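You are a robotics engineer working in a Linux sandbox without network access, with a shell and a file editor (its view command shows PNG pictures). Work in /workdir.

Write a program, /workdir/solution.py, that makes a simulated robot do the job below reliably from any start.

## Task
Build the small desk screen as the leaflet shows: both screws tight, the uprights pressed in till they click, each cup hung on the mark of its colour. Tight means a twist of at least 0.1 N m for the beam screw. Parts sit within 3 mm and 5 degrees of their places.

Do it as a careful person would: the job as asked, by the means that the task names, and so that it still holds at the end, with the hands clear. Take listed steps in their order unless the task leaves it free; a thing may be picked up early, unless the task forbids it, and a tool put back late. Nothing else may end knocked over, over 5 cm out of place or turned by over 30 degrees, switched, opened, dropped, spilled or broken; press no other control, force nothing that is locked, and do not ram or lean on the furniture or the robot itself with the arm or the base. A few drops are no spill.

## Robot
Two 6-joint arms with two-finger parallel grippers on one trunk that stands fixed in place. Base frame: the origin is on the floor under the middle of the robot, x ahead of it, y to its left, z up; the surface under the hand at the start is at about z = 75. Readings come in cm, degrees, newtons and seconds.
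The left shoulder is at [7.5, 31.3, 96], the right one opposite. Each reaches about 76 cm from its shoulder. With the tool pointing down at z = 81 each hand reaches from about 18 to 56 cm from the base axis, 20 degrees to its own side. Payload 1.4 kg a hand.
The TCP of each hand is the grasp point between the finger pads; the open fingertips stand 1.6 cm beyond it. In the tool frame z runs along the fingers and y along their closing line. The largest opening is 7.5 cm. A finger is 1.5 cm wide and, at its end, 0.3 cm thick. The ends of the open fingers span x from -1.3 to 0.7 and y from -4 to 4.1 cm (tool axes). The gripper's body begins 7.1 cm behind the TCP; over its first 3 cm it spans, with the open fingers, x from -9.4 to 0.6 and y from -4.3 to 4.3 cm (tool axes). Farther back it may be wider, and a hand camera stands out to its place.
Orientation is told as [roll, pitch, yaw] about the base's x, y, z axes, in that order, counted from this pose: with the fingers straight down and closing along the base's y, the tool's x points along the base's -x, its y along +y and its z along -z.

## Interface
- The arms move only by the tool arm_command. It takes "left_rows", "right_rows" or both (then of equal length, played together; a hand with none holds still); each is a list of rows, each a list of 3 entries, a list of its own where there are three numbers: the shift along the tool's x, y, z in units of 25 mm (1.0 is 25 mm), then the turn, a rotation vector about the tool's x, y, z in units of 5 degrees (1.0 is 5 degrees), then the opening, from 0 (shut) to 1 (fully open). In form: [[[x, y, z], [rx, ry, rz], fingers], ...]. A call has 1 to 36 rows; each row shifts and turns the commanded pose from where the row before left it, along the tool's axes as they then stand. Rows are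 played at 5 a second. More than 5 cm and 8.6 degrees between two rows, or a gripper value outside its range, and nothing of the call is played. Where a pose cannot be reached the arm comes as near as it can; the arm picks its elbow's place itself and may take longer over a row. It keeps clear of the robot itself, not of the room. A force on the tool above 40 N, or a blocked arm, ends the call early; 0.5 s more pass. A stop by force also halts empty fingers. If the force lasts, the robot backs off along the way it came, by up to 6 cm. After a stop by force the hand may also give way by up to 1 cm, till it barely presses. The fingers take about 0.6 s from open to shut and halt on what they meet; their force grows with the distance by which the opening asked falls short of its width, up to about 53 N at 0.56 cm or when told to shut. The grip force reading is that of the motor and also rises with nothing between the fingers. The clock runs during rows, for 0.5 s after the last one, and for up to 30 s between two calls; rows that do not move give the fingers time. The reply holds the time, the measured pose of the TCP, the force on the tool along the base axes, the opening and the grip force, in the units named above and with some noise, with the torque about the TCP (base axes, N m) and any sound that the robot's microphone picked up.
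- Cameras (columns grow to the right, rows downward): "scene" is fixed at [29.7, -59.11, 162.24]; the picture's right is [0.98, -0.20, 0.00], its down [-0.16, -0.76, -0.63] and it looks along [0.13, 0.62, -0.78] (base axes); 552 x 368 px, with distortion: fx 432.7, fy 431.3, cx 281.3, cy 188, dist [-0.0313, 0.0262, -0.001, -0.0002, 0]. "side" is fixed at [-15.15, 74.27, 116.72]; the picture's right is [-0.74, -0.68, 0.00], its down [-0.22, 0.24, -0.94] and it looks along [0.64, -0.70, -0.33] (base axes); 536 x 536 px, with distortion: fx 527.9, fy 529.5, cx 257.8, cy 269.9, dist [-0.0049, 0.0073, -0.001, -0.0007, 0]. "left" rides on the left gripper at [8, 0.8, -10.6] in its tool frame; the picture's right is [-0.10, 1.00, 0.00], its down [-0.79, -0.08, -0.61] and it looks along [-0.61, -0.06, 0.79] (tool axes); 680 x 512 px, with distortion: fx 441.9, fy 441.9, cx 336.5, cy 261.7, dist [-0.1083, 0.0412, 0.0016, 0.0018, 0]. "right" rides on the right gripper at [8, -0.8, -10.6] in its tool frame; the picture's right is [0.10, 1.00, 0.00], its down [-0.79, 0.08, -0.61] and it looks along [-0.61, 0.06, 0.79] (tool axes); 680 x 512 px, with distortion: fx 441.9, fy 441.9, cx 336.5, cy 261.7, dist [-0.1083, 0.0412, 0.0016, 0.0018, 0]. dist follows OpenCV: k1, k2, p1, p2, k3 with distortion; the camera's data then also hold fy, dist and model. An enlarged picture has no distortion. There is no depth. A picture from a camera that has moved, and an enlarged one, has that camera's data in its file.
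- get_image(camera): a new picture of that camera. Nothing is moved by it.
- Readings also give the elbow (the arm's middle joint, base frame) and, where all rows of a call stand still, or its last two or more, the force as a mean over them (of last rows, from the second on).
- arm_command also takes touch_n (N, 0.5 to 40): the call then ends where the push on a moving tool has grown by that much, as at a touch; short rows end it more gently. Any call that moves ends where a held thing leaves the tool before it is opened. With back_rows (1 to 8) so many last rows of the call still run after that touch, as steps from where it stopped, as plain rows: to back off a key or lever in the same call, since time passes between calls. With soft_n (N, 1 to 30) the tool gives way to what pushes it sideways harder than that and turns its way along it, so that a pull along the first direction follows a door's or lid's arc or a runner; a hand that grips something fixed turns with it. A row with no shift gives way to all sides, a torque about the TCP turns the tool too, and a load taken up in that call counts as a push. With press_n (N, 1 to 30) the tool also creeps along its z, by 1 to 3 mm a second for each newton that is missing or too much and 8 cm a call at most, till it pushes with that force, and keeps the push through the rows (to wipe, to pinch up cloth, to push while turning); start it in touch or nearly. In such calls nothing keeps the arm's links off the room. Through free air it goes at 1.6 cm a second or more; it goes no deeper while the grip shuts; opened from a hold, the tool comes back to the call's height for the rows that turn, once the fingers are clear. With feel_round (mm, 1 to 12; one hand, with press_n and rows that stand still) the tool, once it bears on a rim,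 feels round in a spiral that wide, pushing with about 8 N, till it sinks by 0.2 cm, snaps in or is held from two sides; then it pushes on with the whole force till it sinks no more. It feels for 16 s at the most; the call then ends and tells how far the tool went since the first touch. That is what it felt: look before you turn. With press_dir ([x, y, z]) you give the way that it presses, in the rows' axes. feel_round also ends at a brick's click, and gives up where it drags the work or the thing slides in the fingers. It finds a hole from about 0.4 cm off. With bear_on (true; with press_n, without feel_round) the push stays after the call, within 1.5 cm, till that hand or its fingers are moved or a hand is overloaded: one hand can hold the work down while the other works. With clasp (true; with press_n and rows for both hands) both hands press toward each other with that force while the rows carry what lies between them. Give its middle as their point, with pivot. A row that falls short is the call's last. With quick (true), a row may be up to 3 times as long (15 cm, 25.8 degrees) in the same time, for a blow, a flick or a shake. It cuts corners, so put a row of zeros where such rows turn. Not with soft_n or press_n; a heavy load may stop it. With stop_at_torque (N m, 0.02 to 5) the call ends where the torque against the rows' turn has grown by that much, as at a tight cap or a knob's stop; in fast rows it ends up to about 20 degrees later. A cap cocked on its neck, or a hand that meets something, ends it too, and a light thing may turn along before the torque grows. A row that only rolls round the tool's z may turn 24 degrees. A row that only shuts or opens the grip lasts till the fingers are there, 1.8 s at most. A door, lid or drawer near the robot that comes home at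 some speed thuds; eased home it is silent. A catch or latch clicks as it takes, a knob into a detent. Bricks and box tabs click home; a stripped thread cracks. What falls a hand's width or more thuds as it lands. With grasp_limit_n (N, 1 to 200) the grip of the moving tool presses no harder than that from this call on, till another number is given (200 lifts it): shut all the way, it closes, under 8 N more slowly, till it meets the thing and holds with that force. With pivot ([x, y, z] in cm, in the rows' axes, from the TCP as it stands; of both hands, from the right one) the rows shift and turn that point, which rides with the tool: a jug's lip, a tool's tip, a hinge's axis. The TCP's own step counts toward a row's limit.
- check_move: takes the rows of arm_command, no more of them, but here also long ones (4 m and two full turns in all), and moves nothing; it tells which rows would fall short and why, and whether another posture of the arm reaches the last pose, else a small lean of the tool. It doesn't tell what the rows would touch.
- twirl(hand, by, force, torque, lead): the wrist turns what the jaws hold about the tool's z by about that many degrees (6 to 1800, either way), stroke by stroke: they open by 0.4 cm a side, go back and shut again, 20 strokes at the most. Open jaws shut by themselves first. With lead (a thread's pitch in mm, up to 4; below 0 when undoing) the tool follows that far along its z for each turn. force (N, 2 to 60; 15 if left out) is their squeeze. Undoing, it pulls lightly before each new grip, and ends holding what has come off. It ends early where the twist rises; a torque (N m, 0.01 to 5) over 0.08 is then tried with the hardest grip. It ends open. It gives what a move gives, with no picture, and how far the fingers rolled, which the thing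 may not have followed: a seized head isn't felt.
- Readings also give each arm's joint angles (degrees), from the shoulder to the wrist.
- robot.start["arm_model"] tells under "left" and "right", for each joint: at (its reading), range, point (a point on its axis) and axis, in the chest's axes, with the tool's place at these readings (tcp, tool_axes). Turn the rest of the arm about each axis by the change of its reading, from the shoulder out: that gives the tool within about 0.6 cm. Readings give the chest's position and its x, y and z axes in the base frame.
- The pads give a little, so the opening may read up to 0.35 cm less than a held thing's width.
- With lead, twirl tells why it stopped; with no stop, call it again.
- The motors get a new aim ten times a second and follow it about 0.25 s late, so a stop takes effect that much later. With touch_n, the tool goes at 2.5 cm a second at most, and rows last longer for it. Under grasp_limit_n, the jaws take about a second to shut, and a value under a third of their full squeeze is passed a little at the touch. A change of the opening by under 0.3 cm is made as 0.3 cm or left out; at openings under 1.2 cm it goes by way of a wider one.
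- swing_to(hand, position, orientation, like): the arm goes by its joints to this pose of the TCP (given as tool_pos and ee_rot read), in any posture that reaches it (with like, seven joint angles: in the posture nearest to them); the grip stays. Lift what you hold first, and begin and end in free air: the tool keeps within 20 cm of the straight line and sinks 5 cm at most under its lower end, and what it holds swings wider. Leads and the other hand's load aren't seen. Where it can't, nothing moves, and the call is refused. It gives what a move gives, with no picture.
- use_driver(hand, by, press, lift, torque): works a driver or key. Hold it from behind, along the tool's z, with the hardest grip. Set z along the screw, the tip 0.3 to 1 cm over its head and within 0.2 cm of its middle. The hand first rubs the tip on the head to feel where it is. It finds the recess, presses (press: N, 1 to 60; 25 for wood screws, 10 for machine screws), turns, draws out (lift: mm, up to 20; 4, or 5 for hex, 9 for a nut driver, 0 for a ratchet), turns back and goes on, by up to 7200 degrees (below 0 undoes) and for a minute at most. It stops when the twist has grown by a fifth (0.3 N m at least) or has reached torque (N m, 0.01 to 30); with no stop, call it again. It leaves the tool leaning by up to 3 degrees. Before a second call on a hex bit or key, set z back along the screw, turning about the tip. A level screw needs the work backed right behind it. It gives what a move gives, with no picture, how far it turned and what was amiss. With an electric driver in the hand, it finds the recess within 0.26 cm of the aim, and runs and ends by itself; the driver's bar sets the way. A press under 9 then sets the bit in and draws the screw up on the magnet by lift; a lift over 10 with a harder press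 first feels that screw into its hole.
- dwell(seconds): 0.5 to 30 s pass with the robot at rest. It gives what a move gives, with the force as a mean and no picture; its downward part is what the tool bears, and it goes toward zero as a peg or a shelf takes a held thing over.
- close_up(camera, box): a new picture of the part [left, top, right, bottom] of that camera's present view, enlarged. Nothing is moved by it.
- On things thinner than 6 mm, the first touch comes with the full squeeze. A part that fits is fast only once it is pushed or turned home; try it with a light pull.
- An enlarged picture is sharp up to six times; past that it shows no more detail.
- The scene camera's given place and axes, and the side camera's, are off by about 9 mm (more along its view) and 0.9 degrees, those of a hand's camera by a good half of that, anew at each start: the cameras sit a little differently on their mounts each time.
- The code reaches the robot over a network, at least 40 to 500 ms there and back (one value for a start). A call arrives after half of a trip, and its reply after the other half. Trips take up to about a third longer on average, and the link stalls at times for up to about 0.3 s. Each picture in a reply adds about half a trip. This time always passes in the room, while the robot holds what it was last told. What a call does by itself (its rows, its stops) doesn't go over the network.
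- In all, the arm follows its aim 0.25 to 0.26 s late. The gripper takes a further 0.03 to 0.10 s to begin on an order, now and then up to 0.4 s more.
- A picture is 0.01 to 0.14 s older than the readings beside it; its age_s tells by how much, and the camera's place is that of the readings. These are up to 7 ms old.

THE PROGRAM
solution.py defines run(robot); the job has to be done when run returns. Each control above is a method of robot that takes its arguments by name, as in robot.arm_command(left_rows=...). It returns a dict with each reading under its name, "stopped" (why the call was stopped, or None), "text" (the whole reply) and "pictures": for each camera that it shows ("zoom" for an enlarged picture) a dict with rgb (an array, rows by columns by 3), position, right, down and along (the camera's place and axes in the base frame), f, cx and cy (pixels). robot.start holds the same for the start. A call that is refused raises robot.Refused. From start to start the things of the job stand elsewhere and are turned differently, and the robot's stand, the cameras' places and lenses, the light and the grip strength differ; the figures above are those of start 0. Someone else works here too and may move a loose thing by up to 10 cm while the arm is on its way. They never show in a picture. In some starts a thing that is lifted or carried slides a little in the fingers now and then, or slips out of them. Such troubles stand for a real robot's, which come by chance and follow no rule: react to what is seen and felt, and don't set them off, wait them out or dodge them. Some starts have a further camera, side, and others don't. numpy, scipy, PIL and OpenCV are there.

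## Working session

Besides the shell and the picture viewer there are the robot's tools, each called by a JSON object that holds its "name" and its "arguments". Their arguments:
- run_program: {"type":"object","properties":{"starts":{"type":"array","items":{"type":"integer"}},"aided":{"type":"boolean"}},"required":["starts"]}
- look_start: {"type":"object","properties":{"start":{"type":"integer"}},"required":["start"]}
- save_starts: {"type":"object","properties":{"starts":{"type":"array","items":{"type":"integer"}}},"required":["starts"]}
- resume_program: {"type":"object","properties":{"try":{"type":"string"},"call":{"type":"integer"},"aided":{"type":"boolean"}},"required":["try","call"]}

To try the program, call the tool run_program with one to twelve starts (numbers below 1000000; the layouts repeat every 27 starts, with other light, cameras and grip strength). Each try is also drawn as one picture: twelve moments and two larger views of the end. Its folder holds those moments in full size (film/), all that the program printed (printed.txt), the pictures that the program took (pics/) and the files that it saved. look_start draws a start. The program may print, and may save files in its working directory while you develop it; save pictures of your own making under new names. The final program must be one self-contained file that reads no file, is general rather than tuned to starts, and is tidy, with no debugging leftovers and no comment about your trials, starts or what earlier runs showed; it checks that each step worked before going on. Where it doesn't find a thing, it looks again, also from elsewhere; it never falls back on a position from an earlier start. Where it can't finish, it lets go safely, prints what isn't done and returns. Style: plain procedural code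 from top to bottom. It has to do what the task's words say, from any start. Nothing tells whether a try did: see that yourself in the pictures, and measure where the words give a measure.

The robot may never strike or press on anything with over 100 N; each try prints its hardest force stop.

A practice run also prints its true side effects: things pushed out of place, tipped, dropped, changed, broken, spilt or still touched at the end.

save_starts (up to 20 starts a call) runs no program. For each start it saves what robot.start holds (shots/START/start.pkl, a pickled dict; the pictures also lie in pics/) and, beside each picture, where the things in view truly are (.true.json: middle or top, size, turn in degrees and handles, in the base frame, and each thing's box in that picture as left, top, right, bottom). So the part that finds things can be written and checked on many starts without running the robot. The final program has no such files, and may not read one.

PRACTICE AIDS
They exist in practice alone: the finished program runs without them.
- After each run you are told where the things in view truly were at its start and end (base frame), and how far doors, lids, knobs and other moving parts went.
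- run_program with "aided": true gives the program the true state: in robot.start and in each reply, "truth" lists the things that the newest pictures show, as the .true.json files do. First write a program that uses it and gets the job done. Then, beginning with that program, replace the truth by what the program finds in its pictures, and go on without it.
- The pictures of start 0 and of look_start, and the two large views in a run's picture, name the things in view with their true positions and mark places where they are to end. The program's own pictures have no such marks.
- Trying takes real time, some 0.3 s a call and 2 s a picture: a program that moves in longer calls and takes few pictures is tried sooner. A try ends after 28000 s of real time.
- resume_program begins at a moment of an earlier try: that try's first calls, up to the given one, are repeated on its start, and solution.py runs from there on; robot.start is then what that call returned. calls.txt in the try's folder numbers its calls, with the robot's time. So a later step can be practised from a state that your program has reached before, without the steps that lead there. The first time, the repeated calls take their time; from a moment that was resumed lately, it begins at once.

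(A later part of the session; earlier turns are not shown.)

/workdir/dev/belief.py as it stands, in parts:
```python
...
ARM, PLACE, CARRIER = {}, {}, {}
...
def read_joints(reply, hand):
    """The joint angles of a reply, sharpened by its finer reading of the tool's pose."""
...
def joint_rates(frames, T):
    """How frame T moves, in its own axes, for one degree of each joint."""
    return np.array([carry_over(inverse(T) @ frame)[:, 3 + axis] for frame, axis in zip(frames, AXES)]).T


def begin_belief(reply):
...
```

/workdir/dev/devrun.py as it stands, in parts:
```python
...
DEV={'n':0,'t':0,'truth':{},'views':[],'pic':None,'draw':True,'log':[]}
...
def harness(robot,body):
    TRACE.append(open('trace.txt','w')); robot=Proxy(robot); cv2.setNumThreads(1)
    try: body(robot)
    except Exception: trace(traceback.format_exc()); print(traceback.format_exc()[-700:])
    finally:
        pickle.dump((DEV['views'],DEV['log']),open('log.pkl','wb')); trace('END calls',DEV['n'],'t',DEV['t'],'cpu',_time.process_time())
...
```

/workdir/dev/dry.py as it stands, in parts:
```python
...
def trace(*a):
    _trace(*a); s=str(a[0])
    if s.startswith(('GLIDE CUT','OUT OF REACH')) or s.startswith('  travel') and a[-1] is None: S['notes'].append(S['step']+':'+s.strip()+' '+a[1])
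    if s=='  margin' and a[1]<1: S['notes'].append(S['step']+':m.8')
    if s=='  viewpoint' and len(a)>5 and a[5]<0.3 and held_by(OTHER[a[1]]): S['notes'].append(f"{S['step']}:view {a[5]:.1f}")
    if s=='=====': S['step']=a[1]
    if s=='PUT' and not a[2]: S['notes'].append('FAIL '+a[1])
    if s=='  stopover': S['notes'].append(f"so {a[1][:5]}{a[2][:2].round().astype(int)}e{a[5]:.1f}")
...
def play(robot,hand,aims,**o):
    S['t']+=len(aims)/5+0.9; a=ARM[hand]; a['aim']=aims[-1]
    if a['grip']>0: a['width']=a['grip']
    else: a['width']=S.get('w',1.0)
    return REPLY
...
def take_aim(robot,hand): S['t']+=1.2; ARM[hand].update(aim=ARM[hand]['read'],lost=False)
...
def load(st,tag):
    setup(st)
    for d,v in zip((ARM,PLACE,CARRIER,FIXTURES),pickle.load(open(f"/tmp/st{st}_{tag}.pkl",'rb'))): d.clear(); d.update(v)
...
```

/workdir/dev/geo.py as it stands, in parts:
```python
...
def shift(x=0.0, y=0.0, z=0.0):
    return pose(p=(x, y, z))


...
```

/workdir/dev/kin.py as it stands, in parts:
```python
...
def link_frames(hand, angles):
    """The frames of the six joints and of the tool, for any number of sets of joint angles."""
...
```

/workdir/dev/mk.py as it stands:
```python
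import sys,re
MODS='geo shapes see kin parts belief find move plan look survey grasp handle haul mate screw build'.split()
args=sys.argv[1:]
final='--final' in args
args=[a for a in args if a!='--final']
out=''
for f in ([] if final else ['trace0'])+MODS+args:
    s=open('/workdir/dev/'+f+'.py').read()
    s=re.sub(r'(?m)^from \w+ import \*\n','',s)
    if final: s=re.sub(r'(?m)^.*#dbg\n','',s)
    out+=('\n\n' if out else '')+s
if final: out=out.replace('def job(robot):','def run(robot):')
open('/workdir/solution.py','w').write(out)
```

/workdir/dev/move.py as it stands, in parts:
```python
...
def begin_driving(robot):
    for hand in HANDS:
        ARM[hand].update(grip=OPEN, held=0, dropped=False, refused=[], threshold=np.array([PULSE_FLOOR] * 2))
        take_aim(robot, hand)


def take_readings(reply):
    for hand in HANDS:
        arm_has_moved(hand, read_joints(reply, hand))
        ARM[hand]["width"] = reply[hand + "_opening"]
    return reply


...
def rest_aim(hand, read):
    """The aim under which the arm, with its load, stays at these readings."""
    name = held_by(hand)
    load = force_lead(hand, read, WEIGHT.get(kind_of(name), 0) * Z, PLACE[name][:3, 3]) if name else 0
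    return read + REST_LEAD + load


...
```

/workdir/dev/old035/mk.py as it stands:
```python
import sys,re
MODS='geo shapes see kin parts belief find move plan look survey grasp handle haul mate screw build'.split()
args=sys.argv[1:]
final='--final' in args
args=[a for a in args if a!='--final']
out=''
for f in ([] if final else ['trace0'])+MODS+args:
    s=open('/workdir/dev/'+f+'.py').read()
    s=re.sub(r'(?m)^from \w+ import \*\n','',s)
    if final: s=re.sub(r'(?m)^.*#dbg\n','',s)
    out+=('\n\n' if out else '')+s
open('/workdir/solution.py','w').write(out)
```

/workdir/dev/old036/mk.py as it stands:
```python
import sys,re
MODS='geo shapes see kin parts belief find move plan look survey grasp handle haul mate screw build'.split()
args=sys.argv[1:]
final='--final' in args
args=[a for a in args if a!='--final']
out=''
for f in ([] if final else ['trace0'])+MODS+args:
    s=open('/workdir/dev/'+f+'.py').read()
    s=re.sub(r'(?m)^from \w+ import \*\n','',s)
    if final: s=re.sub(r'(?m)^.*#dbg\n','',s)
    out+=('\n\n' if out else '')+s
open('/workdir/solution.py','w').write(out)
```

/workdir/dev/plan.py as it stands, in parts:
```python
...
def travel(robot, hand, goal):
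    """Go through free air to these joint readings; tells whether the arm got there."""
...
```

```bash
cd /workdir/dev; cat > t50.py <<'E'
import re,glob,numpy as np
rows=[]
for f in glob.glob('/workdir/runs/03[67]_start*/trace.txt'):
    goal={};step='haul'
    for l in open(f):
        if l.startswith('====='): step=l.split()[1]
        m=re.match(r'\s+travel (\w+) \[(.*?)\]',l)
        if m: goal[m[1]]=np.array(m[2].split(),float)
        m=re.match(r'\s+pulse (\w+) \[(.*?)\] got \[(.*?)\]',l)
        if m:
            w,g=np.array(m[2].split(),float),np.array(m[3].split(),float)
            rows.append((goal[m[1]][2],abs(g-w)[2],abs(g-w)[1],step,m[1],f.split('/')[3],goal[m[1]][4]))
e=np.array([r[:3] for r in rows])
for lo,hi in [(0,40),(40,50),(50,55),(55,60),(60,65),(65,70),(70,80),(80,90),(90,110),(110,130),(130,160)]:
    s=e[(e[:,0]>=lo)&(e[:,0]<hi)]
    if len(s): print(lo,hi,len(s),'elbow err mean %.2f p95 %.2f max %.2f  >0.8: %.3f'%(s[:,1].mean(),np.percentile(s[:,1],95),s[:,1].max(),(s[:,1]>0.8).mean()),'shoulder %.2f'%s[:,2].mean())
import collections
c=collections.defaultdict(list)
for r in rows: c[(r[5],r[3],r[4],round(r[0]))].append(r[1])
for k,v in sorted(c.items(),key=lambda kv:-np.sum(np.array(kv[1])>0.8))[:14]: print(k,len(v),np.sum(np.array(v)>0.8))
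print()
c=collections.defaultdict(set)
for r in rows:
    if r[0]<62: c[(r[3],r[4])].add((r[5][2:].replace('_start','s'),round(r[0])))
for k,v in c.items(): print(k,sorted(v))
E
python3 t50.py
```

```text
0 40 328 elbow err mean 0.50 p95 1.88 max 5.11  >0.8: 0.204 shoulder 0.31
40 50 1286 elbow err mean 0.27 p95 1.05 max 5.15  >0.8: 0.075 shoulder 0.19
50 55 874 elbow err mean 0.21 p95 0.84 max 2.82  >0.8: 0.054 shoulder 0.16
55 60 997 elbow err mean 0.19 p95 0.74 max 3.06  >0.8: 0.042 shoulder 0.15
60 65 1261 elbow err mean 0.09 p95 0.37 max 2.88  >0.8: 0.005 shoulder 0.11
65 70 560 elbow err mean 0.05 p95 0.14 max 1.08  >0.8: 0.002 shoulder 0.11
70 80 1277 elbow err mean 0.04 p95 0.10 max 0.95  >0.8: 0.001 shoulder 0.10
80 90 402 elbow err mean 0.02 p95 0.07 max 0.20  >0.8: 0.000 shoulder 0.12
90 110 358 elbow err mean 0.03 p95 0.07 max 0.48  >0.8: 0.000 shoulder 0.20
110 130 240 elbow err mean 0.02 p95 0.05 max 0.09  >0.8: 0.000 shoulder 0.23
130 160 37 elbow err mean 0.02 p95 0.04 max 0.09  >0.8: 0.000 shoulder 0.28
('036_start7', 'brown', 'right', 55) 138 30
('036_start1', 'pen', 'right', 30) 34 26
('037_start7', 'pen', 'right', 46) 46 23
('036_start1', 'clip', 'right', 48) 60 21
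('036_start7', 'brown', 'right', 52) 87 16
('036_start7', 'brown', 'right', 53) 112 11
('037_start7', 'haul', 'right', 37) 10 7
('037_start7', 'spacer', 'left', 37) 10 7
('037_start17', 'spacer', 'left', 41) 10 6
('037_start18', 'beam', 'right', 53) 27 6
('036_start5', 'haul', 'right', 43) 10 6
('037_start7', 'beige', 'right', 35) 10 6
('036_start2', 'brown', 'right', 48) 103 6
('036_start3', 'brown', 'right', 60) 5 3

('haul', 'left') [('6s10', 57), ('6s12', 53), ('6s3', 38), ('6s3', 47), ('6s5', 47), ('6s7', 40), ('6s7', 48), ('6s8', 39), ('6s9', 43), ('7s13', 42), ('7s14', 38), ('7s17', 42), ('7s18', 50), ('7s19', 47), ('7s29', 36), ('7s32', 49), ('7s32', 54)]
('haul', 'right') [('6s1', 35), ('6s1', 57), ('6s10', 40), ('6s10', 44), ('6s11', 49), ('6s11', 51), ('6s11', 53), ('6s11', 59), ('6s12', 46), ('6s12', 56), ('6s12', 58), ('6s2', 40), ('6s2', 59), ('6s2', 61), ('6s3', 41), ('6s3', 56), ('6s3', 59), ('6s4', 48), ('6s4', 60), ('6s5', 43), ('6s5', 52), ('6s5', 54), ('6s6', 38), ('6s6', 51), ('6s6', 56), ('6s7', 39), ('6s7', 41), ('6s7', 50), ('6s7', 51), ('6s8', 42), ('6s8', 54), ('6s8', 61), ('6s9', 38), ('6s9', 59), ('7s11', 44), ('7s11', 51), ('7s13', 52), ('7s14', 43), ('7s14', 53), ('7s14', 59), ('7s15', 44), ('7s16', 46), ('7s16', 52), ('7s16', 57), ('7s16', 61), ('7s17', 56), ('7s17', 59), ('7s17', 60), ('7s18', 36), ('7s18', 59), ('7s19', 49), ('7s19', 55), ('7s19', 57), ('7s19', 59), ('7s29', 41), ('7s29', 60), ('7s32', 44), ('7s32', 55), ('7s4', 53), ('7s4', 61), ('7s7', 37), ('7s7', 50), ('7s7', 55)]
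('spacer', 'left') [('6s1', 35), ('6s10', 30), ('6s10', 39), ('6s11', 43), ('6s12', 38), ('6s12', 51), ('6s2', 37), ('6s2', 44), ('6s3', 38), ('6s3', 55), ('6s4', 36), ('6s4', 40), ('6s5', 37), ('6s5', 39), ('6s6', 43), ('6s6', 60), ('6s7', 36), ('6s7', 37), ('6s8', 42), ('6s8', 44), ('6s9', 46), ('6s9', 48), ('7s11', 39), ('7s11', 46), ('7s14', 29), ('7s14', 36), ('7s15', 36), ('7s15', 62), ('7s16', 37), ('7s16', 39), ('7s17', 36), ('7s17', 41), ('7s18', 41), ('7s18', 42), ('7s19', 40), ('7s19', 47), ('7s29', 35), ('7s29', 38), ('7s32', 41), ('7s32', 42), ('7s4', 35), ('7s4', 38), ('7s7', 37), ('7s7', 40)]
('beam', 'left') [('6s10', 48), ('6s12', 55), ('6s7', 46), ('6s7', 54), ('6s8', 54), ('7s29', 45), ('7s7', 52)]
('screw', 'left') [('6s1', 59), ('6s1', 60), ('6s10', 61), ('6s12', 62), ('6s3', 61), ('6s4', 52), ('6s4', 58), ('6s4', 59), ('6s4', 62), ('6s5', 58), ('6s7', 58), ('6s8', 58), ('7s11', 61), ('7s14', 59), ('7s18', 57), ('7s18', 60), ('7s19', 57), ('7s29', 62), ('7s4', 60), ('7s7', 58), ('7s7', 59), ('7s7', 61)]
('upright', 'left') [('6s1', 38), ('6s1', 51), ('6s1', 62), ('6s10', 60), ('6s10', 62), ('6s11', 54), ('6s11', 58), ('6s11', 62), ('6s12', 54), ('6s12', 58), ('6s2', 51), ('6s3', 59), ('6s5', 54), ('6s5', 56), ('6s6', 47), ('6s6', 57), ('6s6', 61), ('6s7', 56), ('6s8', 58), ('6s9', 52), ('6s9', 56), ('7s14', 51), ('7s14', 55), ('7s14', 56), ('7s15', 62), ('7s16', 50), ('7s17', 51), ('7s17', 53), ('7s17', 58), ('7s18', 52), ('7s18', 57), ('7s19', 49), ('7s19', 53), ('7s19', 56), ('7s29', 51), ('7s29', 59), ('7s32', 59), ('7s32', 62), ('7s4', 57), ('7s7', 56), ('7s7', 59)]
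('rail', 'right') [('6s1', 49), ('6s10', 57), ('6s12', 56), ('6s3', 60), ('6s5', 58), ('6s6', 59), ('6s8', 47), ('7s14', 53), ('7s15', 50), ('7s16', 54), ('7s17', 49), ('7s18', 55), ('7s19', 56), ('7s29', 49), ('7s32', 55), ('7s4', 53), ('7s7', 51)]
('pen', 'left') [('6s10', 44), ('6s12', 53), ('6s6', 42), ('7s14', 42), ('7s16', 50), ('7s29', 35)]
('clip', 'right') [('6s1', 48), ('6s10', 54), ('6s12', 54), ('6s3', 51), ('6s6', 58), ('6s9', 59), ('7s14', 53), ('7s15', 51), ('7s16', 56), ('7s18', 55), ('7s29', 48), ('7s32', 53), ('7s4', 43), ('7s7', 53)]
('brown', 'right') [('6s1', 47), ('6s10', 52), ('6s10', 53), ('6s10', 55), ('6s2', 48), ('6s2', 59), ('6s2', 60), ('6s3', 60), ('6s5', 42), ('6s5', 55), ('6s6', 52), ('6s6', 56), ('6s7', 40), ('6s7', 48), ('6s7', 52), ('6s7', 53), ('6s7', 55), ('6s8', 45), ('6s9', 45), ('6s9', 53), ('7s14', 60), ('7s15', 39), ('7s15', 44), ('7s16', 61), ('7s17', 58), ('7s18', 51), ('7s19', 50), ('7s29', 44), ('7s4', 47), ('7s4', 60), ('7s7', 48), ('7s7', 56)]
('beige', 'right') [('6s1', 47), ('6s10', 53), ('6s3', 54), ('6s3', 55), ('6s5', 46), ('6s6', 55), ('6s8', 47), ('6s9', 54), ('7s14', 61), ('7s15', 45), ('7s16', 61), ('7s17', 55), ('7s18', 52), ('7s19', 53), ('7s29', 44), ('7s32', 62), ('7s4', 49), ('7s7', 35), ('7s7', 39)]
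('teal', 'right') [('6s1', 41), ('6s10', 52), ('6s3', 55), ('6s5', 46), ('6s5', 48), ('6s5', 61), ('6s6', 56), ('6s8', 46), ('6s9', 50), ('7s14', 58), ('7s14', 59), ('7s16', 61), ('7s17', 46), ('7s17', 53), ('7s18', 51), ('7s18', 60), ('7s19', 50), ('7s29', 44), ('7s7', 54), ('7s7', 57)]
('note', 'right') [('6s3', 60), ('7s14', 48)]
('beam', 'right') [('6s1', 46), ('6s11', 47), ('6s2', 40), ('6s4', 42), ('6s9', 56), ('7s11', 53), ('7s15', 46), ('7s15', 47), ('7s16', 49), ('7s17', 46), ('7s18', 53), ('7s32', 53), ('7s4', 48)]
('rail', 'left') [('6s9', 56), ('6s9', 57), ('7s4', 61)]
('pen', 'right') [('6s1', 30), ('6s3', 49), ('6s9', 55), ('7s15', 45), ('7s18', 51), ('7s4', 60), ('7s7', 46)]
('clip', 'left') [('7s17', 41)]
```

```bash
cd /workdir/runs; grep -h "^DROPPED" 03[4567]_start*/trace.txt | cut -c1-80; for f in $(grep -l "^DROPPED" 03[67]_start*/trace.txt); do echo $f; grep -B400 "^DROPPED" $f | grep "gripped\|DROPPED\|in hand\|travel\|STOPPED" | grep -B4 DROPPED | cut -c1-110; grep "^FOUND" $f | cut -c1-70; done
```

```text
DROPPED beam 0.00 [47.84 -11.95 91.24] ({'name': 'screen foot', 'centre': [61.5,
DROPPED beam 0.00 [43.06 -11.41 86.44] ({'name': 'screen foot', 'centre': [61.5,
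DROPPED pen 0.94 [51.01 -13.52 79.00] ({'name': 'screen foot', 'centre': [61.5, 
DROPPED beam 0.00 [42.51 -9.21 82.61] ({'name': 'screen foot', 'centre': [61.5, 
DROPPED beam 0.00 [50.24 52.20 87.05] ({'name': 'screen foot', 'centre': [39.2, 
DROPPED rail 0.00 [32.04 -20.19 78.88] ({'name': 'screen foot', 'centre': [62.0,
DROPPED beam 0.00 [57.90 5.36 106.66] ({'name': 'screen foot', 'centre': [61.5, 
DROPPED spacer 1 0.00 [64.78 24.10 85.64] ({'name': 'screen foot', 'centre': [39
DROPPED rail 0.00 [42.49 -27.32 91.57] ({'name': 'screen foot', 'centre': [61.5,
DROPPED rail 0.00 [35.97 -20.54 84.06] ({'name': 'screen foot', 'centre': [61.5,
DROPPED rail 0.00 [27.81 -12.23 78.54] ({'name': 'screen foot', 'centre': [61.5,
DROPPED pen 0.00 [31.09 13.34 80.45] ({'name': 'screen foot', 'centre': [40.8, 1
036_start3/trace.txt
  gripped beam 3.99 4.00 [-0.00 -0.03 -0.11 -0.24 -0.27 0.11]
  in hand beam [-0.05 0.02 -0.07 0.09 -0.26 -0.09] 3.99
  travel left [33.45 38.95 94.84 25.78 -13.06 -29.65] corners 5
STOPPED left stopped in row 7 (left hand): the held thing left the tool; the commanded pose is now the measure
DROPPED beam 0.00 [47.84 -11.95 91.24] ({'name': 'screen foot', 'centre': [61.5, 7.0, 77.4], 'size': [34.0, 10
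FOUND beam True [44.02 -12.44 75.00] 0.00 ((foot [0.37 0.59 0.00] 0.32
036_start7/trace.txt
  gripped beam 3.98 4.00 [0.04 -0.04 0.01 0.03 -0.08 0.09]
  in hand beam [0.00 0.05 0.11 0.11 -0.01 0.19] 3.98
  travel left [37.91 38.27 99.03 21.28 -26.58 -45.80] corners 4
STOPPED left stopped in row 7 (left hand): the held thing left the tool; the commanded pose is now the measure
DROPPED beam 0.00 [43.06 -11.41 86.44] ({'name': 'screen foot', 'centre': [61.5, 7.0, 77.4], 'size': [34.0, 10
--
  travel left [35.00 0.00 105.00 65.00 0.00 0.00] corners 2
  travel right [20.36 53.76 49.59 69.57 -1.47 -16.59] corners 3
  gripped pen 4.55 4.60 [0.25 -0.09 0.32 0.22 0.71 0.04]
STOPPED right stopped in row 5 (right hand): the held thing left the tool; the commanded pose is now the measu
DROPPED pen 0.94 [51.01 -13.52 79.00] ({'name': 'screen foot', 'centre': [61.5, 7.0, 77.4], 'size': [34.0, 10.
--
  gripped beam 4.00 4.00 [0.24 -0.11 0.17 -0.62 -0.85 0.12]
  in hand beam [0.14 -0.08 0.28 -0.73 0.78 -0.28] 4.00
  travel left [33.84 40.28 93.68 25.40 -13.06 -30.37] corners 5
STOPPED left stopped in row 8 (left hand): the held thing left the tool; the commanded pose is now the measure
DROPPED beam 0.00 [42.51 -9.21 82.61] ({'name': 'screen foot', 'centre': [61.5, 7.0, 77.4], 'size': [34.0, 10.
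--
  gripped beam 4.00 4.00 [0.03 0.04 -0.09 0.22 0.17 -0.27]
  in hand beam [-0.04 0.04 -0.07 -0.12 0.36 -0.29] 4.00
  travel left [-33.98 44.30 75.67 61.44 -0.44 77.06] corners 4
STOPPED left stopped in row 7 (left hand): the held thing left the tool; the commanded pose is now the measure
DROPPED beam 0.00 [50.24 52.20 87.05] ({'name': 'screen foot', 'centre': [39.2, 2.0, 77.4], 'size': [34.0, 10.
FOUND beam True [41.97 -11.30 75.00] 0.00 ((foot [-0.99 0.16 -0.00] 0.
FOUND pen True [51.55 -12.67 75.00] 0.00 ((foot [-0.90 0.13 -0.00] -0.
FOUND beam True [41.86 -9.17 75.00] 0.00 ((foot [-0.88 0.09 -0.01] 0.0
FOUND beam True [44.90 54.40 75.00] 0.00 ((foot [-0.92 0.16 0.02] 0.32
036_start9/trace.txt
  travel left [35.00 0.00 105.00 65.00 0.00 0.00] corners 2
  travel right [28.74 15.14 128.69 30.47 2.29 64.33] corners 2
  gripped rail 2.12 2.20 [0.05 0.08 0.07 -0.46 0.10 -0.10]
STOPPED right stopped in row 7 (right hand): the held thing left the tool; the commanded pose is now the measu
DROPPED rail 0.00 [32.04 -20.19 78.88] ({'name': 'screen foot', 'centre': [62.0, 8.5, 77.4], 'size': [34.0, 10
FOUND rail True [31.91 -20.15 75.00] 0.00 ((foot [-1.39 -0.05 -0.00] -
FOUND pen True [42.13 -19.41 74.99] 0.00 ((foot [-1.37 -0.00 0.02] -0.
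037_start13/trace.txt
  in hand beam [-0.16 -0.04 -0.10 -0.84 0.12 -0.05] 3.98
  travel left [37.65 36.91 101.57 13.93 -20.50 -28.66] corners None
  travel left [37.65 36.91 101.57 13.93 -20.50 -28.66] corners 5
STOPPED left stopped in row 23 (left hand): the held thing left the tool; the commanded pose is now the measur
DROPPED beam 0.00 [57.90 5.36 106.66] ({'name': 'screen foot', 'centre': [61.5, 7.0, 77.4], 'size': [34.0, 10.
FOUND beam True [53.22 0.39 75.00] 0.00 ((foot [0.37 0.15 -0.00] 0.26 
FOUND beam True [52.42 0.34 77.00] 90.00 ((foot [0.46 0.13 -0.00] 0.24
FOUND foot False
037_start17/trace.txt
  gripped spacer 1 5.07 5.20 [0.04 0.02 -0.09 0.25 -0.47 -0.06]
  in hand spacer 1 [0.07 0.05 -0.15 -0.35 -1.10 0.13] 5.07
  travel left [-32.80 37.50 84.44 41.51 22.83 64.55] corners 3
STOPPED left stopped in row 10 (left hand): the held thing left the tool; the commanded pose is now the measur
DROPPED spacer 1 0.00 [64.78 24.10 85.64] ({'name': 'screen foot', 'centre': [39.9, 1.4, 77.4], 'size': [34.0,
FOUND spacer 1 True [63.21 29.55 75.00] 0.00 ((foot [-0.46 0.02 0.03] 
037_start18/trace.txt
  gripped rail 2.15 2.20 [0.13 0.01 -0.01 -0.06 0.04 -0.13]
  in hand rail [-0.10 -0.03 -0.00 0.26 0.09 -0.34] 2.15
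  travel right [-24.34 49.57 75.59 54.14 -0.41 19.01] corners 3
STOPPED right stopped in row 13 (right hand): the held thing left the tool; the commanded pose is now the meas
DROPPED rail 0.00 [42.49 -27.32 91.57] ({'name': 'screen foot', 'centre': [61.5, 7.0, 77.4], 'size': [34.0, 10
FOUND rail True [35.85 -20.24 75.00] 0.00 ((foot [-0.13 -0.06 -0.00] 0
037_start32/trace.txt
  gripped rail 2.14 2.20 [0.10 -0.03 -0.01 -0.21 -0.05 0.20]
  in hand rail [-0.02 -0.02 0.01 0.22 -0.29 0.17] 2.14
  travel right [-19.92 38.05 96.41 45.15 1.14 -9.51] corners 4
STOPPED right stopped in row 9 (right hand): the held thing left the tool; the commanded pose is now the measu
DROPPED rail 0.00 [35.97 -20.54 84.06] ({'name': 'screen foot', 'centre': [61.5, 7.0, 77.4], 'size': [34.0, 10
FOUND rail True [35.25 -16.29 75.00] 0.00 ((foot [0.20 0.13 -0.00] 0.2
037_start4/trace.txt
  travel left [35.00 0.00 105.00 65.00 0.00 0.00] corners 2
  travel right [46.36 19.75 122.66 35.61 1.60 44.23] corners 2
  gripped rail 2.13 2.20 [0.05 0.06 0.05 -0.33 0.12 0.01]
STOPPED right stopped in row 6 (right hand): the held thing left the tool; the commanded pose is now the measu
DROPPED rail 0.00 [27.81 -12.23 78.54] ({'name': 'screen foot', 'centre': [61.5, 7.0, 77.4], 'size': [34.0, 10
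FOUND rail True [27.65 -12.33 75.00] 0.00 ((foot [-0.01 -1.21 -0.01] -
037_start7/trace.txt
  travel right [53.17 44.41 45.54 43.99 -7.03 -6.81] corners 5
  travel left [7.33 52.62 74.33 82.17 -76.14 76.47] corners 2
  travel right [68.88 42.28 72.02 34.61 -30.30 -47.63] corners 4
STOPPED right stopped in row 32 (right hand): the held thing left the tool; the commanded pose is now the meas
DROPPED pen 0.00 [31.09 13.34 80.45] ({'name': 'screen foot', 'centre': [40.8, 1.4, 77.4], 'size': [34.0, 10.0
FOUND pen True [39.57 12.19 78.35] 90.00 ((foot [-1.04 0.25 0.08] -0.1
FOUND clip False
```

```bash
cd /workdir/dev; cat > t51.py <<'E'
import re,glob,numpy as np
rows=[]
for f in glob.glob('/workdir/runs/03[67]_start*/trace.txt'):
    goal={};step='haul';n={'left':0,'right':0};prev={}
    for l in open(f):
        if l.startswith('====='): step=l.split()[1]
        m=re.match(r'\s+travel (\w+) \[(.*?)\]',l)
        if m: goal[m[1]]=np.array(m[2].split(),float); n[m[1]]=0; prev[m[1]]=(0,np.zeros(6))
        if l.startswith('STROKE'): n['left']=0; prev['left']=(0,np.zeros(6))
        m=re.match(r'\s+pulse (\w+) \[(.*?)\] got \[(.*?)\]',l)
        if m:
            w,g=np.array(m[2].split(),float),np.array(m[3].split(),float)
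            rows.append((goal[m[1]][2],(g-w)[2],n[m[1]],prev[m[1]][0],*np.sign(w),*np.sign(prev[m[1]][1]),m[1]=='right')); n[m[1]]+=1; prev[m[1]]=((g-w)[2],w)
e=np.array(rows,float); e=e[(e[:,0]<60)&(e[:,6]==0)]
for lo,hi in [(0,1),(1,2),(2,4),(4,8),(8,16),(16,32),(32,200)]:
    s=e[(e[:,2]>=lo)&(e[:,2]<hi)]; print(lo,hi,len(s),'mean abs %.2f mean %.2f >0.8 %.3f'%(abs(s[:,1]).mean(),s[:,1].mean(),(abs(s[:,1])>0.8).mean()))
print('corr prev',np.corrcoef(e[:,1],e[:,3])[0,1])
for s in (-1,0,1):
  for w in (-1,0,1):
    k=e[(e[:,5]==s)&(e[:,7]==w)]
    if len(k): print('shoulder',s,'wrist',w,len(k),'mean %.2f sd %.2f'%(k[:,1].mean(),k[:,1].std()))
A=np.c_[e[:,3:16],np.ones(len(e))]; print(np.linalg.lstsq(A,e[:,1],rcond=None)[0].round(2))
for h in (0,1): k=e[e[:,16]==h]; print(h,len(k),abs(k[:,1]).mean(),k[:,0].mean())
E
python3 t51.py
```

```text
0 1 365 mean abs 0.16 mean -0.02 >0.8 0.033
1 2 284 mean abs 0.21 mean -0.03 >0.8 0.067
2 4 423 mean abs 0.20 mean -0.03 >0.8 0.059
4 8 466 mean abs 0.22 mean 0.02 >0.8 0.069
8 16 416 mean abs 0.18 mean 0.05 >0.8 0.046
16 32 409 mean abs 0.24 mean 0.01 >0.8 0.073
32 200 423 mean abs 0.20 mean -0.07 >0.8 0.045
corr prev 0.38442099105029764
shoulder -1 wrist -1 423 mean 0.11 sd 0.56
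shoulder -1 wrist 0 35 mean -0.06 sd 0.30
shoulder -1 wrist 1 230 mean 0.07 sd 0.52
shoulder 0 wrist -1 484 mean -0.01 sd 0.20
shoulder 0 wrist 0 28 mean 0.03 sd 0.16
shoulder 0 wrist 1 499 mean -0.03 sd 0.34
shoulder 1 wrist -1 494 mean -0.03 sd 0.39
shoulder 1 wrist 0 64 mean -0.01 sd 0.38
shoulder 1 wrist 1 529 mean -0.10 sd 0.64
[ 0.41  0.07 -0.03 -0.    0.01 -0.01  0.01 -0.01 -0.   -0.14 -0.   -0.01
  0.   -0.  ]
0 816 0.16931372549019608 49.58636029411765
1 1970 0.21719289340101522 49.731563451776644
```

```bash
cd /workdir/dev; cat > t52.py <<'E'
import sys; sys.path.insert(0,'/workdir/dev')
import pickle,numpy as np
from belief import *
np.set_printoptions(precision=2,suppress=True,linewidth=220)
v,log=pickle.load(open('/workdir/runs/037_start7/log.pkl','rb'))
import re
tr=open('/workdir/runs/037_start7/trace.txt').read()
n0=int(re.search(r'CHECKPOINT done_rail call (\d+)',tr)[1])
last=None;t0=0
for n,name,k,r,aim in log:
    if n0+15<n<n0+80 and name in('arm_command','swing_to'):
        q=read_joints(r,'right'); fr=link_frames('right',q)
        J=joint_rates(fr,shift(*fr[6][:3,3]))  # cm/deg, deg/deg
        tau=np.array(r['right_ft_force'])@J[:3]*np.degrees(1)/100+np.array(r['right_ft_torque'])@J[3:]
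        lead=np.degrees(tau/np.array([80,80,80,16,16,16]))
        print(n,name[:3],'%.1f'%(r['time']-t0),'elb %.1f'%q[2],'dq',q-last if last is not None else 0,'lead',lead,r['right_ft_force']); last=q; t0=r['time']
E
python3 t52.py
```

```text
1563 arm 2628.2 elb 121.5 dq 0 lead [0.09 0.04 0.05 0.05 0.2  0.17] [-0.1, 0.2, -0.2]
1565 arm 12.4 elb 45.7 dq [ 45.7   19.89 -75.8   -8.4  -47.7  -78.79] lead [-0.39  0.74  1.1   4.61 -0.77  0.13] [-2.1, -3.6, -3.4]
1566 arm 4.7 elb 45.8 dq [  2.8   14.67   0.08  10.21   3.24 -18.21] lead [-0.22  0.99  1.24  4.6  -0.32  0.21] [-2.5, -4.0, -3.0]
1567 swi 1.0 elb 45.5 dq [ 0.04  0.1  -0.33  0.18 -0.13  0.02] lead [-0.49 -0.07 -0.72 -4.23 -0.59 -0.02] [4.3, 3.6, 0.7]
1568 arm 1.1 elb 45.5 dq [ 0.01 -0.01  0.04 -0.04 -0.   -0.  ] lead [-0.27 -0.36 -0.67 -3.03 -0.19  0.13] [2.7, 2.2, 1.2]
1569 arm 7.3 elb 45.6 dq [-0.   -0.05  0.12 -0.02  0.   -0.  ] lead [-0.   -0.26 -0.56 -2.64  0.07 -0.09] [2.0, 2.5, 1.0]
1570 swi 1.0 elb 45.6 dq [-0.    0.01  0.   -0.    0.   -0.  ] lead [ 0.3  -0.18 -0.56 -2.89  0.58 -0.21] [1.7, 3.2, 0.8]
1575 arm 5.2 elb 47.0 dq [-2.16 -0.29  1.43 -0.38  1.41  1.29] lead [-0.3   1.04  1.1   3.6  -0.27  0.06] [-1.5, -2.9, -2.9]
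1576 arm 1.3 elb 46.4 dq [ 0.09  0.04 -0.64  0.09 -0.31  0.08] lead [-0.55  1.23  1.7   6.68 -0.72  0.18] [-3.6, -6.2, -3.8]
1577 arm 1.1 elb 45.8 dq [-0.13  0.72 -0.59  0.4  -0.11  0.05] lead [ 0.28 -0.04 -0.21 -1.16  0.39 -0.16] [0.4, 1.5, 0.2]
1578 arm 1.1 elb 45.6 dq [ 0.1   0.09 -0.17  0.13 -0.15 -0.32] lead [ 0.16 -0.75 -1.24 -5.36  0.21 -0.09] [3.6, 4.8, 2.4]
1579 arm 1.2 elb 46.3 dq [ 0.08 -0.17  0.69 -0.13  0.06  0.07] lead [ 0.12  1.58  1.86  6.64  0.32 -0.13] [-4.4, -4.7, -4.5]
1580 arm 1.1 elb 47.1 dq [-0.13  0.32  0.79 -0.13  0.49  0.  ] lead [ 0.52 -0.78 -1.44 -6.4   0.95 -0.28] [3.9, 6.4, 2.5]
1581 arm 1.3 elb 49.3 dq [-0.14 -2.55  2.21 -1.76  0.    0.21] lead [ 0.41  1.04  1.65  6.68  0.44 -0.05] [-5.6, -5.0, -3.4]
1582 arm 1.1 elb 49.5 dq [-0.06  0.27  0.16  0.19  0.01  0.13] lead [ 0.49 -0.27 -1.01 -5.08  0.88 -0.33] [3.3, 5.6, 1.3]
1583 arm 1.2 elb 51.7 dq [ 0.27  0.15  2.23 -1.71 -0.08 -0.01] lead [ 0.18 -0.29 -1.15 -5.87  0.54 -0.17] [4.4, 5.7, 1.1]
1584 arm 1.1 elb 54.2 dq [ 0.01 -2.45  2.47 -1.61  0.16  0.09] lead [-0.08  0.24  0.52  2.26 -0.03  0.05] [-1.5, -2.1, -0.8]
1585 arm 1.9 elb 54.4 dq [-0.12  0.76  0.23 -0.08  0.41  0.09] lead [ 0.27 -1.13 -1.92 -7.61  0.42 -0.2 ] [5.0, 6.9, 3.5]
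1586 arm 1.8 elb 53.0 dq [-0.05 -0.1  -1.41 -0.13  0.   -0.01] lead [ 0.01 -0.62 -0.99 -3.92  0.07 -0.11] [2.7, 3.2, 1.9]
1587 arm 2.0 elb 53.2 dq [-0.11  0.01  0.23  0.04 -0.09 -0.07] lead [-0.25 -0.46 -1.12 -4.94 -0.28 -0.08] [4.4, 4.3, 1.8]
1588 arm 1.7 elb 53.2 dq [ 0.11 -0.01 -0.03 -0.54 -0.07 -0.01] lead [ 0.21  0.29 -0.21 -1.89  0.48 -0.15] [1.7, 2.7, -0.4]
1589 arm 2.1 elb 53.3 dq [-0.03  1.11  0.11  0.41 -0.15 -0.11] lead [ 0.05  0.52  0.28  0.27  0.19 -0.05] [0.3, 0.5, -1.2]
1594 arm 5.5 elb 35.9 dq [ -0.07   6.15 -17.43  11.99  -0.06  -0.56] lead [-0.01 -0.16 -0.35 -1.87  0.04 -0.07] [1.4, 1.6, 0.6]
1595 arm 1.2 elb 36.6 dq [-0.15  0.03  0.71  0.11 -0.03 -0.02] lead [ 0.55  0.01 -0.49 -3.38  0.92 -0.19] [2.0, 4.2, 0.5]
1596 arm 1.3 elb 37.3 dq [ 0.05  0.42  0.72  0.5   0.14 -0.11] lead [ 0.28 -0.04 -0.79 -5.22  0.66 -0.41] [4.0, 5.7, 0.8]
1597 arm 1.1 elb 37.6 dq [ 0.46  0.03  0.28 -0.49 -0.92  0.52] lead [-0.36 -0.1  -0.55 -3.42 -0.38  0.28] [3.4, 2.5, 0.5]
1598 arm 1.1 elb 37.8 dq [ 0.17 -0.19  0.25 -0.   -0.01 -0.32] lead [-0.31 -0.07 -0.32 -1.95 -0.18 -0.  ] [2.2, 1.4, 0.4]
1599 arm 1.1 elb 39.2 dq [ 0.06 -0.94  1.35 -1.13 -0.27  0.3 ] lead [-0.14  1.1   1.37  5.51 -0.2   0.09] [-3.4, -4.5, -3.3]
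1600 arm 1.2 elb 38.3 dq [-0.46  0.38 -0.88  0.34  0.95 -0.8 ] lead [ 0.01 -0.6  -1.17 -5.88  0.28 -0.16] [4.4, 5.1, 2.1]
1601 arm 1.1 elb 39.0 dq [ 0.03 -0.23  0.68 -0.31 -0.27  0.49] lead [-0.11  0.6   0.57  1.9  -0.12  0.02] [-0.8, -1.3, -1.6]
1602 arm 1.1 elb 38.6 dq [ 0.05  0.16 -0.37  0.2  -0.08  0.01] lead [ 0.25 -0.18 -0.78 -4.63  0.44 -0.24] [3.3, 4.8, 1.0]
1603 arm 1.2 elb 39.7 dq [ 0.01 -0.43  1.09 -0.49  0.06  0.02] lead [-0.13  1.41  1.62  6.13 -0.13  0.11] [-3.7, -4.8, -4.1]
1604 arm 1.1 elb 37.7 dq [-0.12 -0.1  -2.01  0.47 -0.08  0.1 ] lead [-0.18  0.81  1.22  5.59 -0.25  0.17] [-3.6, -4.9, -2.7]
1605 arm 1.2 elb 38.5 dq [-0.02  0.85  0.78  0.3  -0.03 -0.01] lead [-0.13 -0.05 -0.67 -4.27  0.02 -0.18] [3.9, 4.1, 0.7]
1606 arm 1.1 elb 39.1 dq [ 0.02 -0.89  0.62 -0.87 -0.    0.09] lead [ 0.06  1.14  1.18  4.09  0.1  -0.01] [-2.6, -2.8, -3.3]
1607 arm 1.3 elb 37.5 dq [ 0.08  0.72 -1.59  0.59 -0.1  -0.21] lead [ 0.16  0.48  0.17 -0.41  0.44 -0.11] [0.5, 1.1, -1.1]
1608 arm 1.2 elb 35.4 dq [-0.03  1.71 -2.1   1.29 -0.1  -0.08] lead [ 0.06  0.41  0.32  0.8   0.07 -0.12] [-0.5, -0.3, -1.1]
1613 arm 3.7 elb 32.7 dq [-0.04 -0.43 -2.72  1.    0.62  0.7 ] lead [-0.17  0.75  1.32  6.86 -0.13  0.13] [-4.7, -6.2, -2.8]
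1614 arm 1.2 elb 31.6 dq [ 0.04  1.22 -1.1   0.88 -0.53 -0.6 ] lead [ 0.18 -0.45 -0.53 -2.24  0.16 -0.31] [1.1, 2.1, 1.4]
1615 arm 1.2 elb 28.0 dq [-0.02  1.02 -3.55  1.25  0.04 -0.09] lead [-0.38  0.57  0.87  4.57 -0.65  0.26] [-2.7, -4.5, -2.1]
1616 arm 1.8 elb 26.9 dq [-0.03  1.5  -1.13  0.96  0.38 -0.1 ] lead [-0.42  0.97  0.87  3.1  -0.48  0.34] [-0.9, -2.7, -2.7]
1617 arm 1.7 elb 22.2 dq [-0.07  0.8  -4.7   0.7   0.21  0.19] lead [-0.29 -0.07  0.45  4.05 -0.45  0.18] [-3.1, -4.7, -0.7]
1621 arm 5.2 elb 36.3 dq [-0.02 -4.12 14.08 -4.4   0.09  0.31] lead [-0.31 -0.54 -1.22 -6.58 -0.35  0.07] [5.7, 5.5, 2.0]
1622 arm 1.1 elb 35.9 dq [-0.01 -0.97 -0.39 -0.42 -0.    0.01] lead [-0.16  1.18  1.72  7.89 -0.2   0.28] [-5.3, -6.9, -3.9]
1623 arm 1.2 elb 32.8 dq [ 0.04  1.7  -3.09  1.91 -0.12  0.  ] lead [ 0.11  0.47  0.26  0.22  0.27 -0.08] [0.1, 0.5, -1.1]
1624 arm 1.1 elb 33.6 dq [ 0.02  0.78  0.78  0.28 -0.1  -0.22] lead [ 0.39 -0.09 -0.75 -5.03  0.42 -0.22] [3.5, 5.6, 0.8]
1625 arm 1.3 elb 34.1 dq [-0.   -0.88  0.53 -0.47  0.09 -0.  ] lead [ 0.34 -0.33 -0.82 -4.66  0.52 -0.23] [3.1, 4.9, 1.4]
1626 arm 1.1 elb 32.8 dq [-0.1  -0.73 -1.32 -0.2   0.03 -0.  ] lead [-0.29  0.46  1.15  6.72 -0.5   0.39] [-4.6, -6.5, -2.0]
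```

```bash
cd /workdir/dev; cat > x3.py <<'E'
def body(robot):
    begin_belief(robot.start); begin_driving(robot); DEV['draw']=False
    hand='right'; arm=ARM[hand]; goal=np.array([53,44,45,44,-7,-7.])
    def rep(tag,before,r): trace(tag,'got',arm['read']-before,'elb',arm['read'][2],'F',np.array(r['right_ft_force']),'t',r['time'])
    pats=[(1,1),(-1,-1),(1,-1),(-1,1),(1,0),(-1,0),(0,1),(0,-1),(1,1),(-1,-1)]
    for mode in ('plain','reaim','rests','two','ramp','dwell'):
        travel(robot,hand,goal+[0,-3,5,0,0,0]); travel(robot,hand,goal)
        trace('MODE',mode)
        for s,w in pats[:4 if mode=='dwell' else 10]:
            before=arm['read']; rest=rest_aim(hand,before); tap=np.array([0,2.6*s,0,1.9*w,0,0])
            rows={'rests':[rest+tap,rest,rest,rest],'two':[rest+0.6*tap]*2+[rest],'ramp':[rest+0.4*tap,rest+0.8*tap,rest+0.4*tap,rest]}.get(mode,[rest+tap,rest])
            rep(f'  {s} {w}',before,play(robot,hand,rows))
            if mode=='reaim':
                before=arm['read']; take_aim(robot,hand); rep('     aim',before,DEV['reply'])
            if mode=='dwell':
                for _ in range(2):
                    before=arm['read']; r=take_readings(robot.dwell(seconds=0.5)); rep('     dwell',before,r)
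                for _ in range(3):
                    before=arm['read']; rep('     still',before,play(robot,hand,[arm['aim']]))
def run(robot): harness(robot,body)
E
python3 mk.py devrun x3
```

```text
(no output)
```

{"name": "run_program", "arguments": {"starts": [7], "aided": true}}

```text
start 7: the program ran to its end; ended at 150 s after 110 calls; force stops 0; side effects: none; picture: runs/038_start7/film.png
truly, at the start (base frame, cm): screen foot middle [61.5, 7.0, 77.4], turned -90.0 degrees; round spacer middle [73.5, 24.2, 76.5], turned 179.0 degrees; round spacer middle [72.2, 41.3, 76.5], turned -168.0 degrees; short beam middle [43.4, -13.0, 76.2], turned -88.0 degrees; felt slat middle [37.9, 30.7, 77.8], turned -92.0 degrees; felt slat middle [41.7, 30.5, 77.8], turned -92.0 degrees; felt slat middle [34.1, 30.8, 77.8], turned -92.0 degrees; top rail middle [28.7, -10.3, 75.7], turned -109.0 degrees; pen cup middle [51.3, -13.9, 79.4], turned -88.0 degrees; clip cup middle [51.2, -20.9, 77.7], turned -92.0 degrees; note cup middle [52.8, -32.0, 78.4], turned -116.0 degrees; beam screw middle [48.8, 31.4, 77.2], turned -175.0 degrees; grooved upright middle [51.0, 41.2, 84.5], turned -85.0 degrees; beam screw middle [49.2, 27.4, 77.2], turned -175.0 degrees; grooved upright middle [51.5, 35.2, 84.5], turned -85.0 degrees; slat rest middle [37.9, 30.7, 76.0], turned -92.0 degrees
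truly, at the end (base frame, cm): screen foot middle [61.5, 7.0, 77.4], turned -90.0 degrees; round spacer middle [73.5, 24.2, 76.5], turned 179.0 degrees; round spacer middle [72.2, 41.3, 76.5], turned -168.0 degrees; short beam middle [43.4, -13.0, 76.2], turned -88.0 degrees; felt slat middle [37.9, 30.7, 77.8], turned -92.0 degrees; felt slat middle [41.7, 30.5, 77.8], turned -92.0 degrees; felt slat middle [34.1, 30.8, 77.8], turned -92.0 degrees; top rail middle [28.7, -10.3, 75.7], turned -109.0 degrees; pen cup middle [51.3, -13.9, 79.4], turned -88.0 degrees; clip cup middle [51.2, -20.9, 77.7], turned -92.0 degrees; note cup middle [52.8, -32.0, 78.4], turned -116.0 degrees; beam screw middle [48.8, 31.4, 77.2], turned -175.0 degrees; grooved upright middle [51.0, 41.2, 84.5], turned -85.0 degrees; beam screw middle [49.2, 27.4, 77.2], turned -175.0 degrees; grooved upright middle [51.5, 35.2, 84.5], turned -85.0 degrees; slat rest middle [37.9, 30.7, 76.0], turned -92.0 degrees
```

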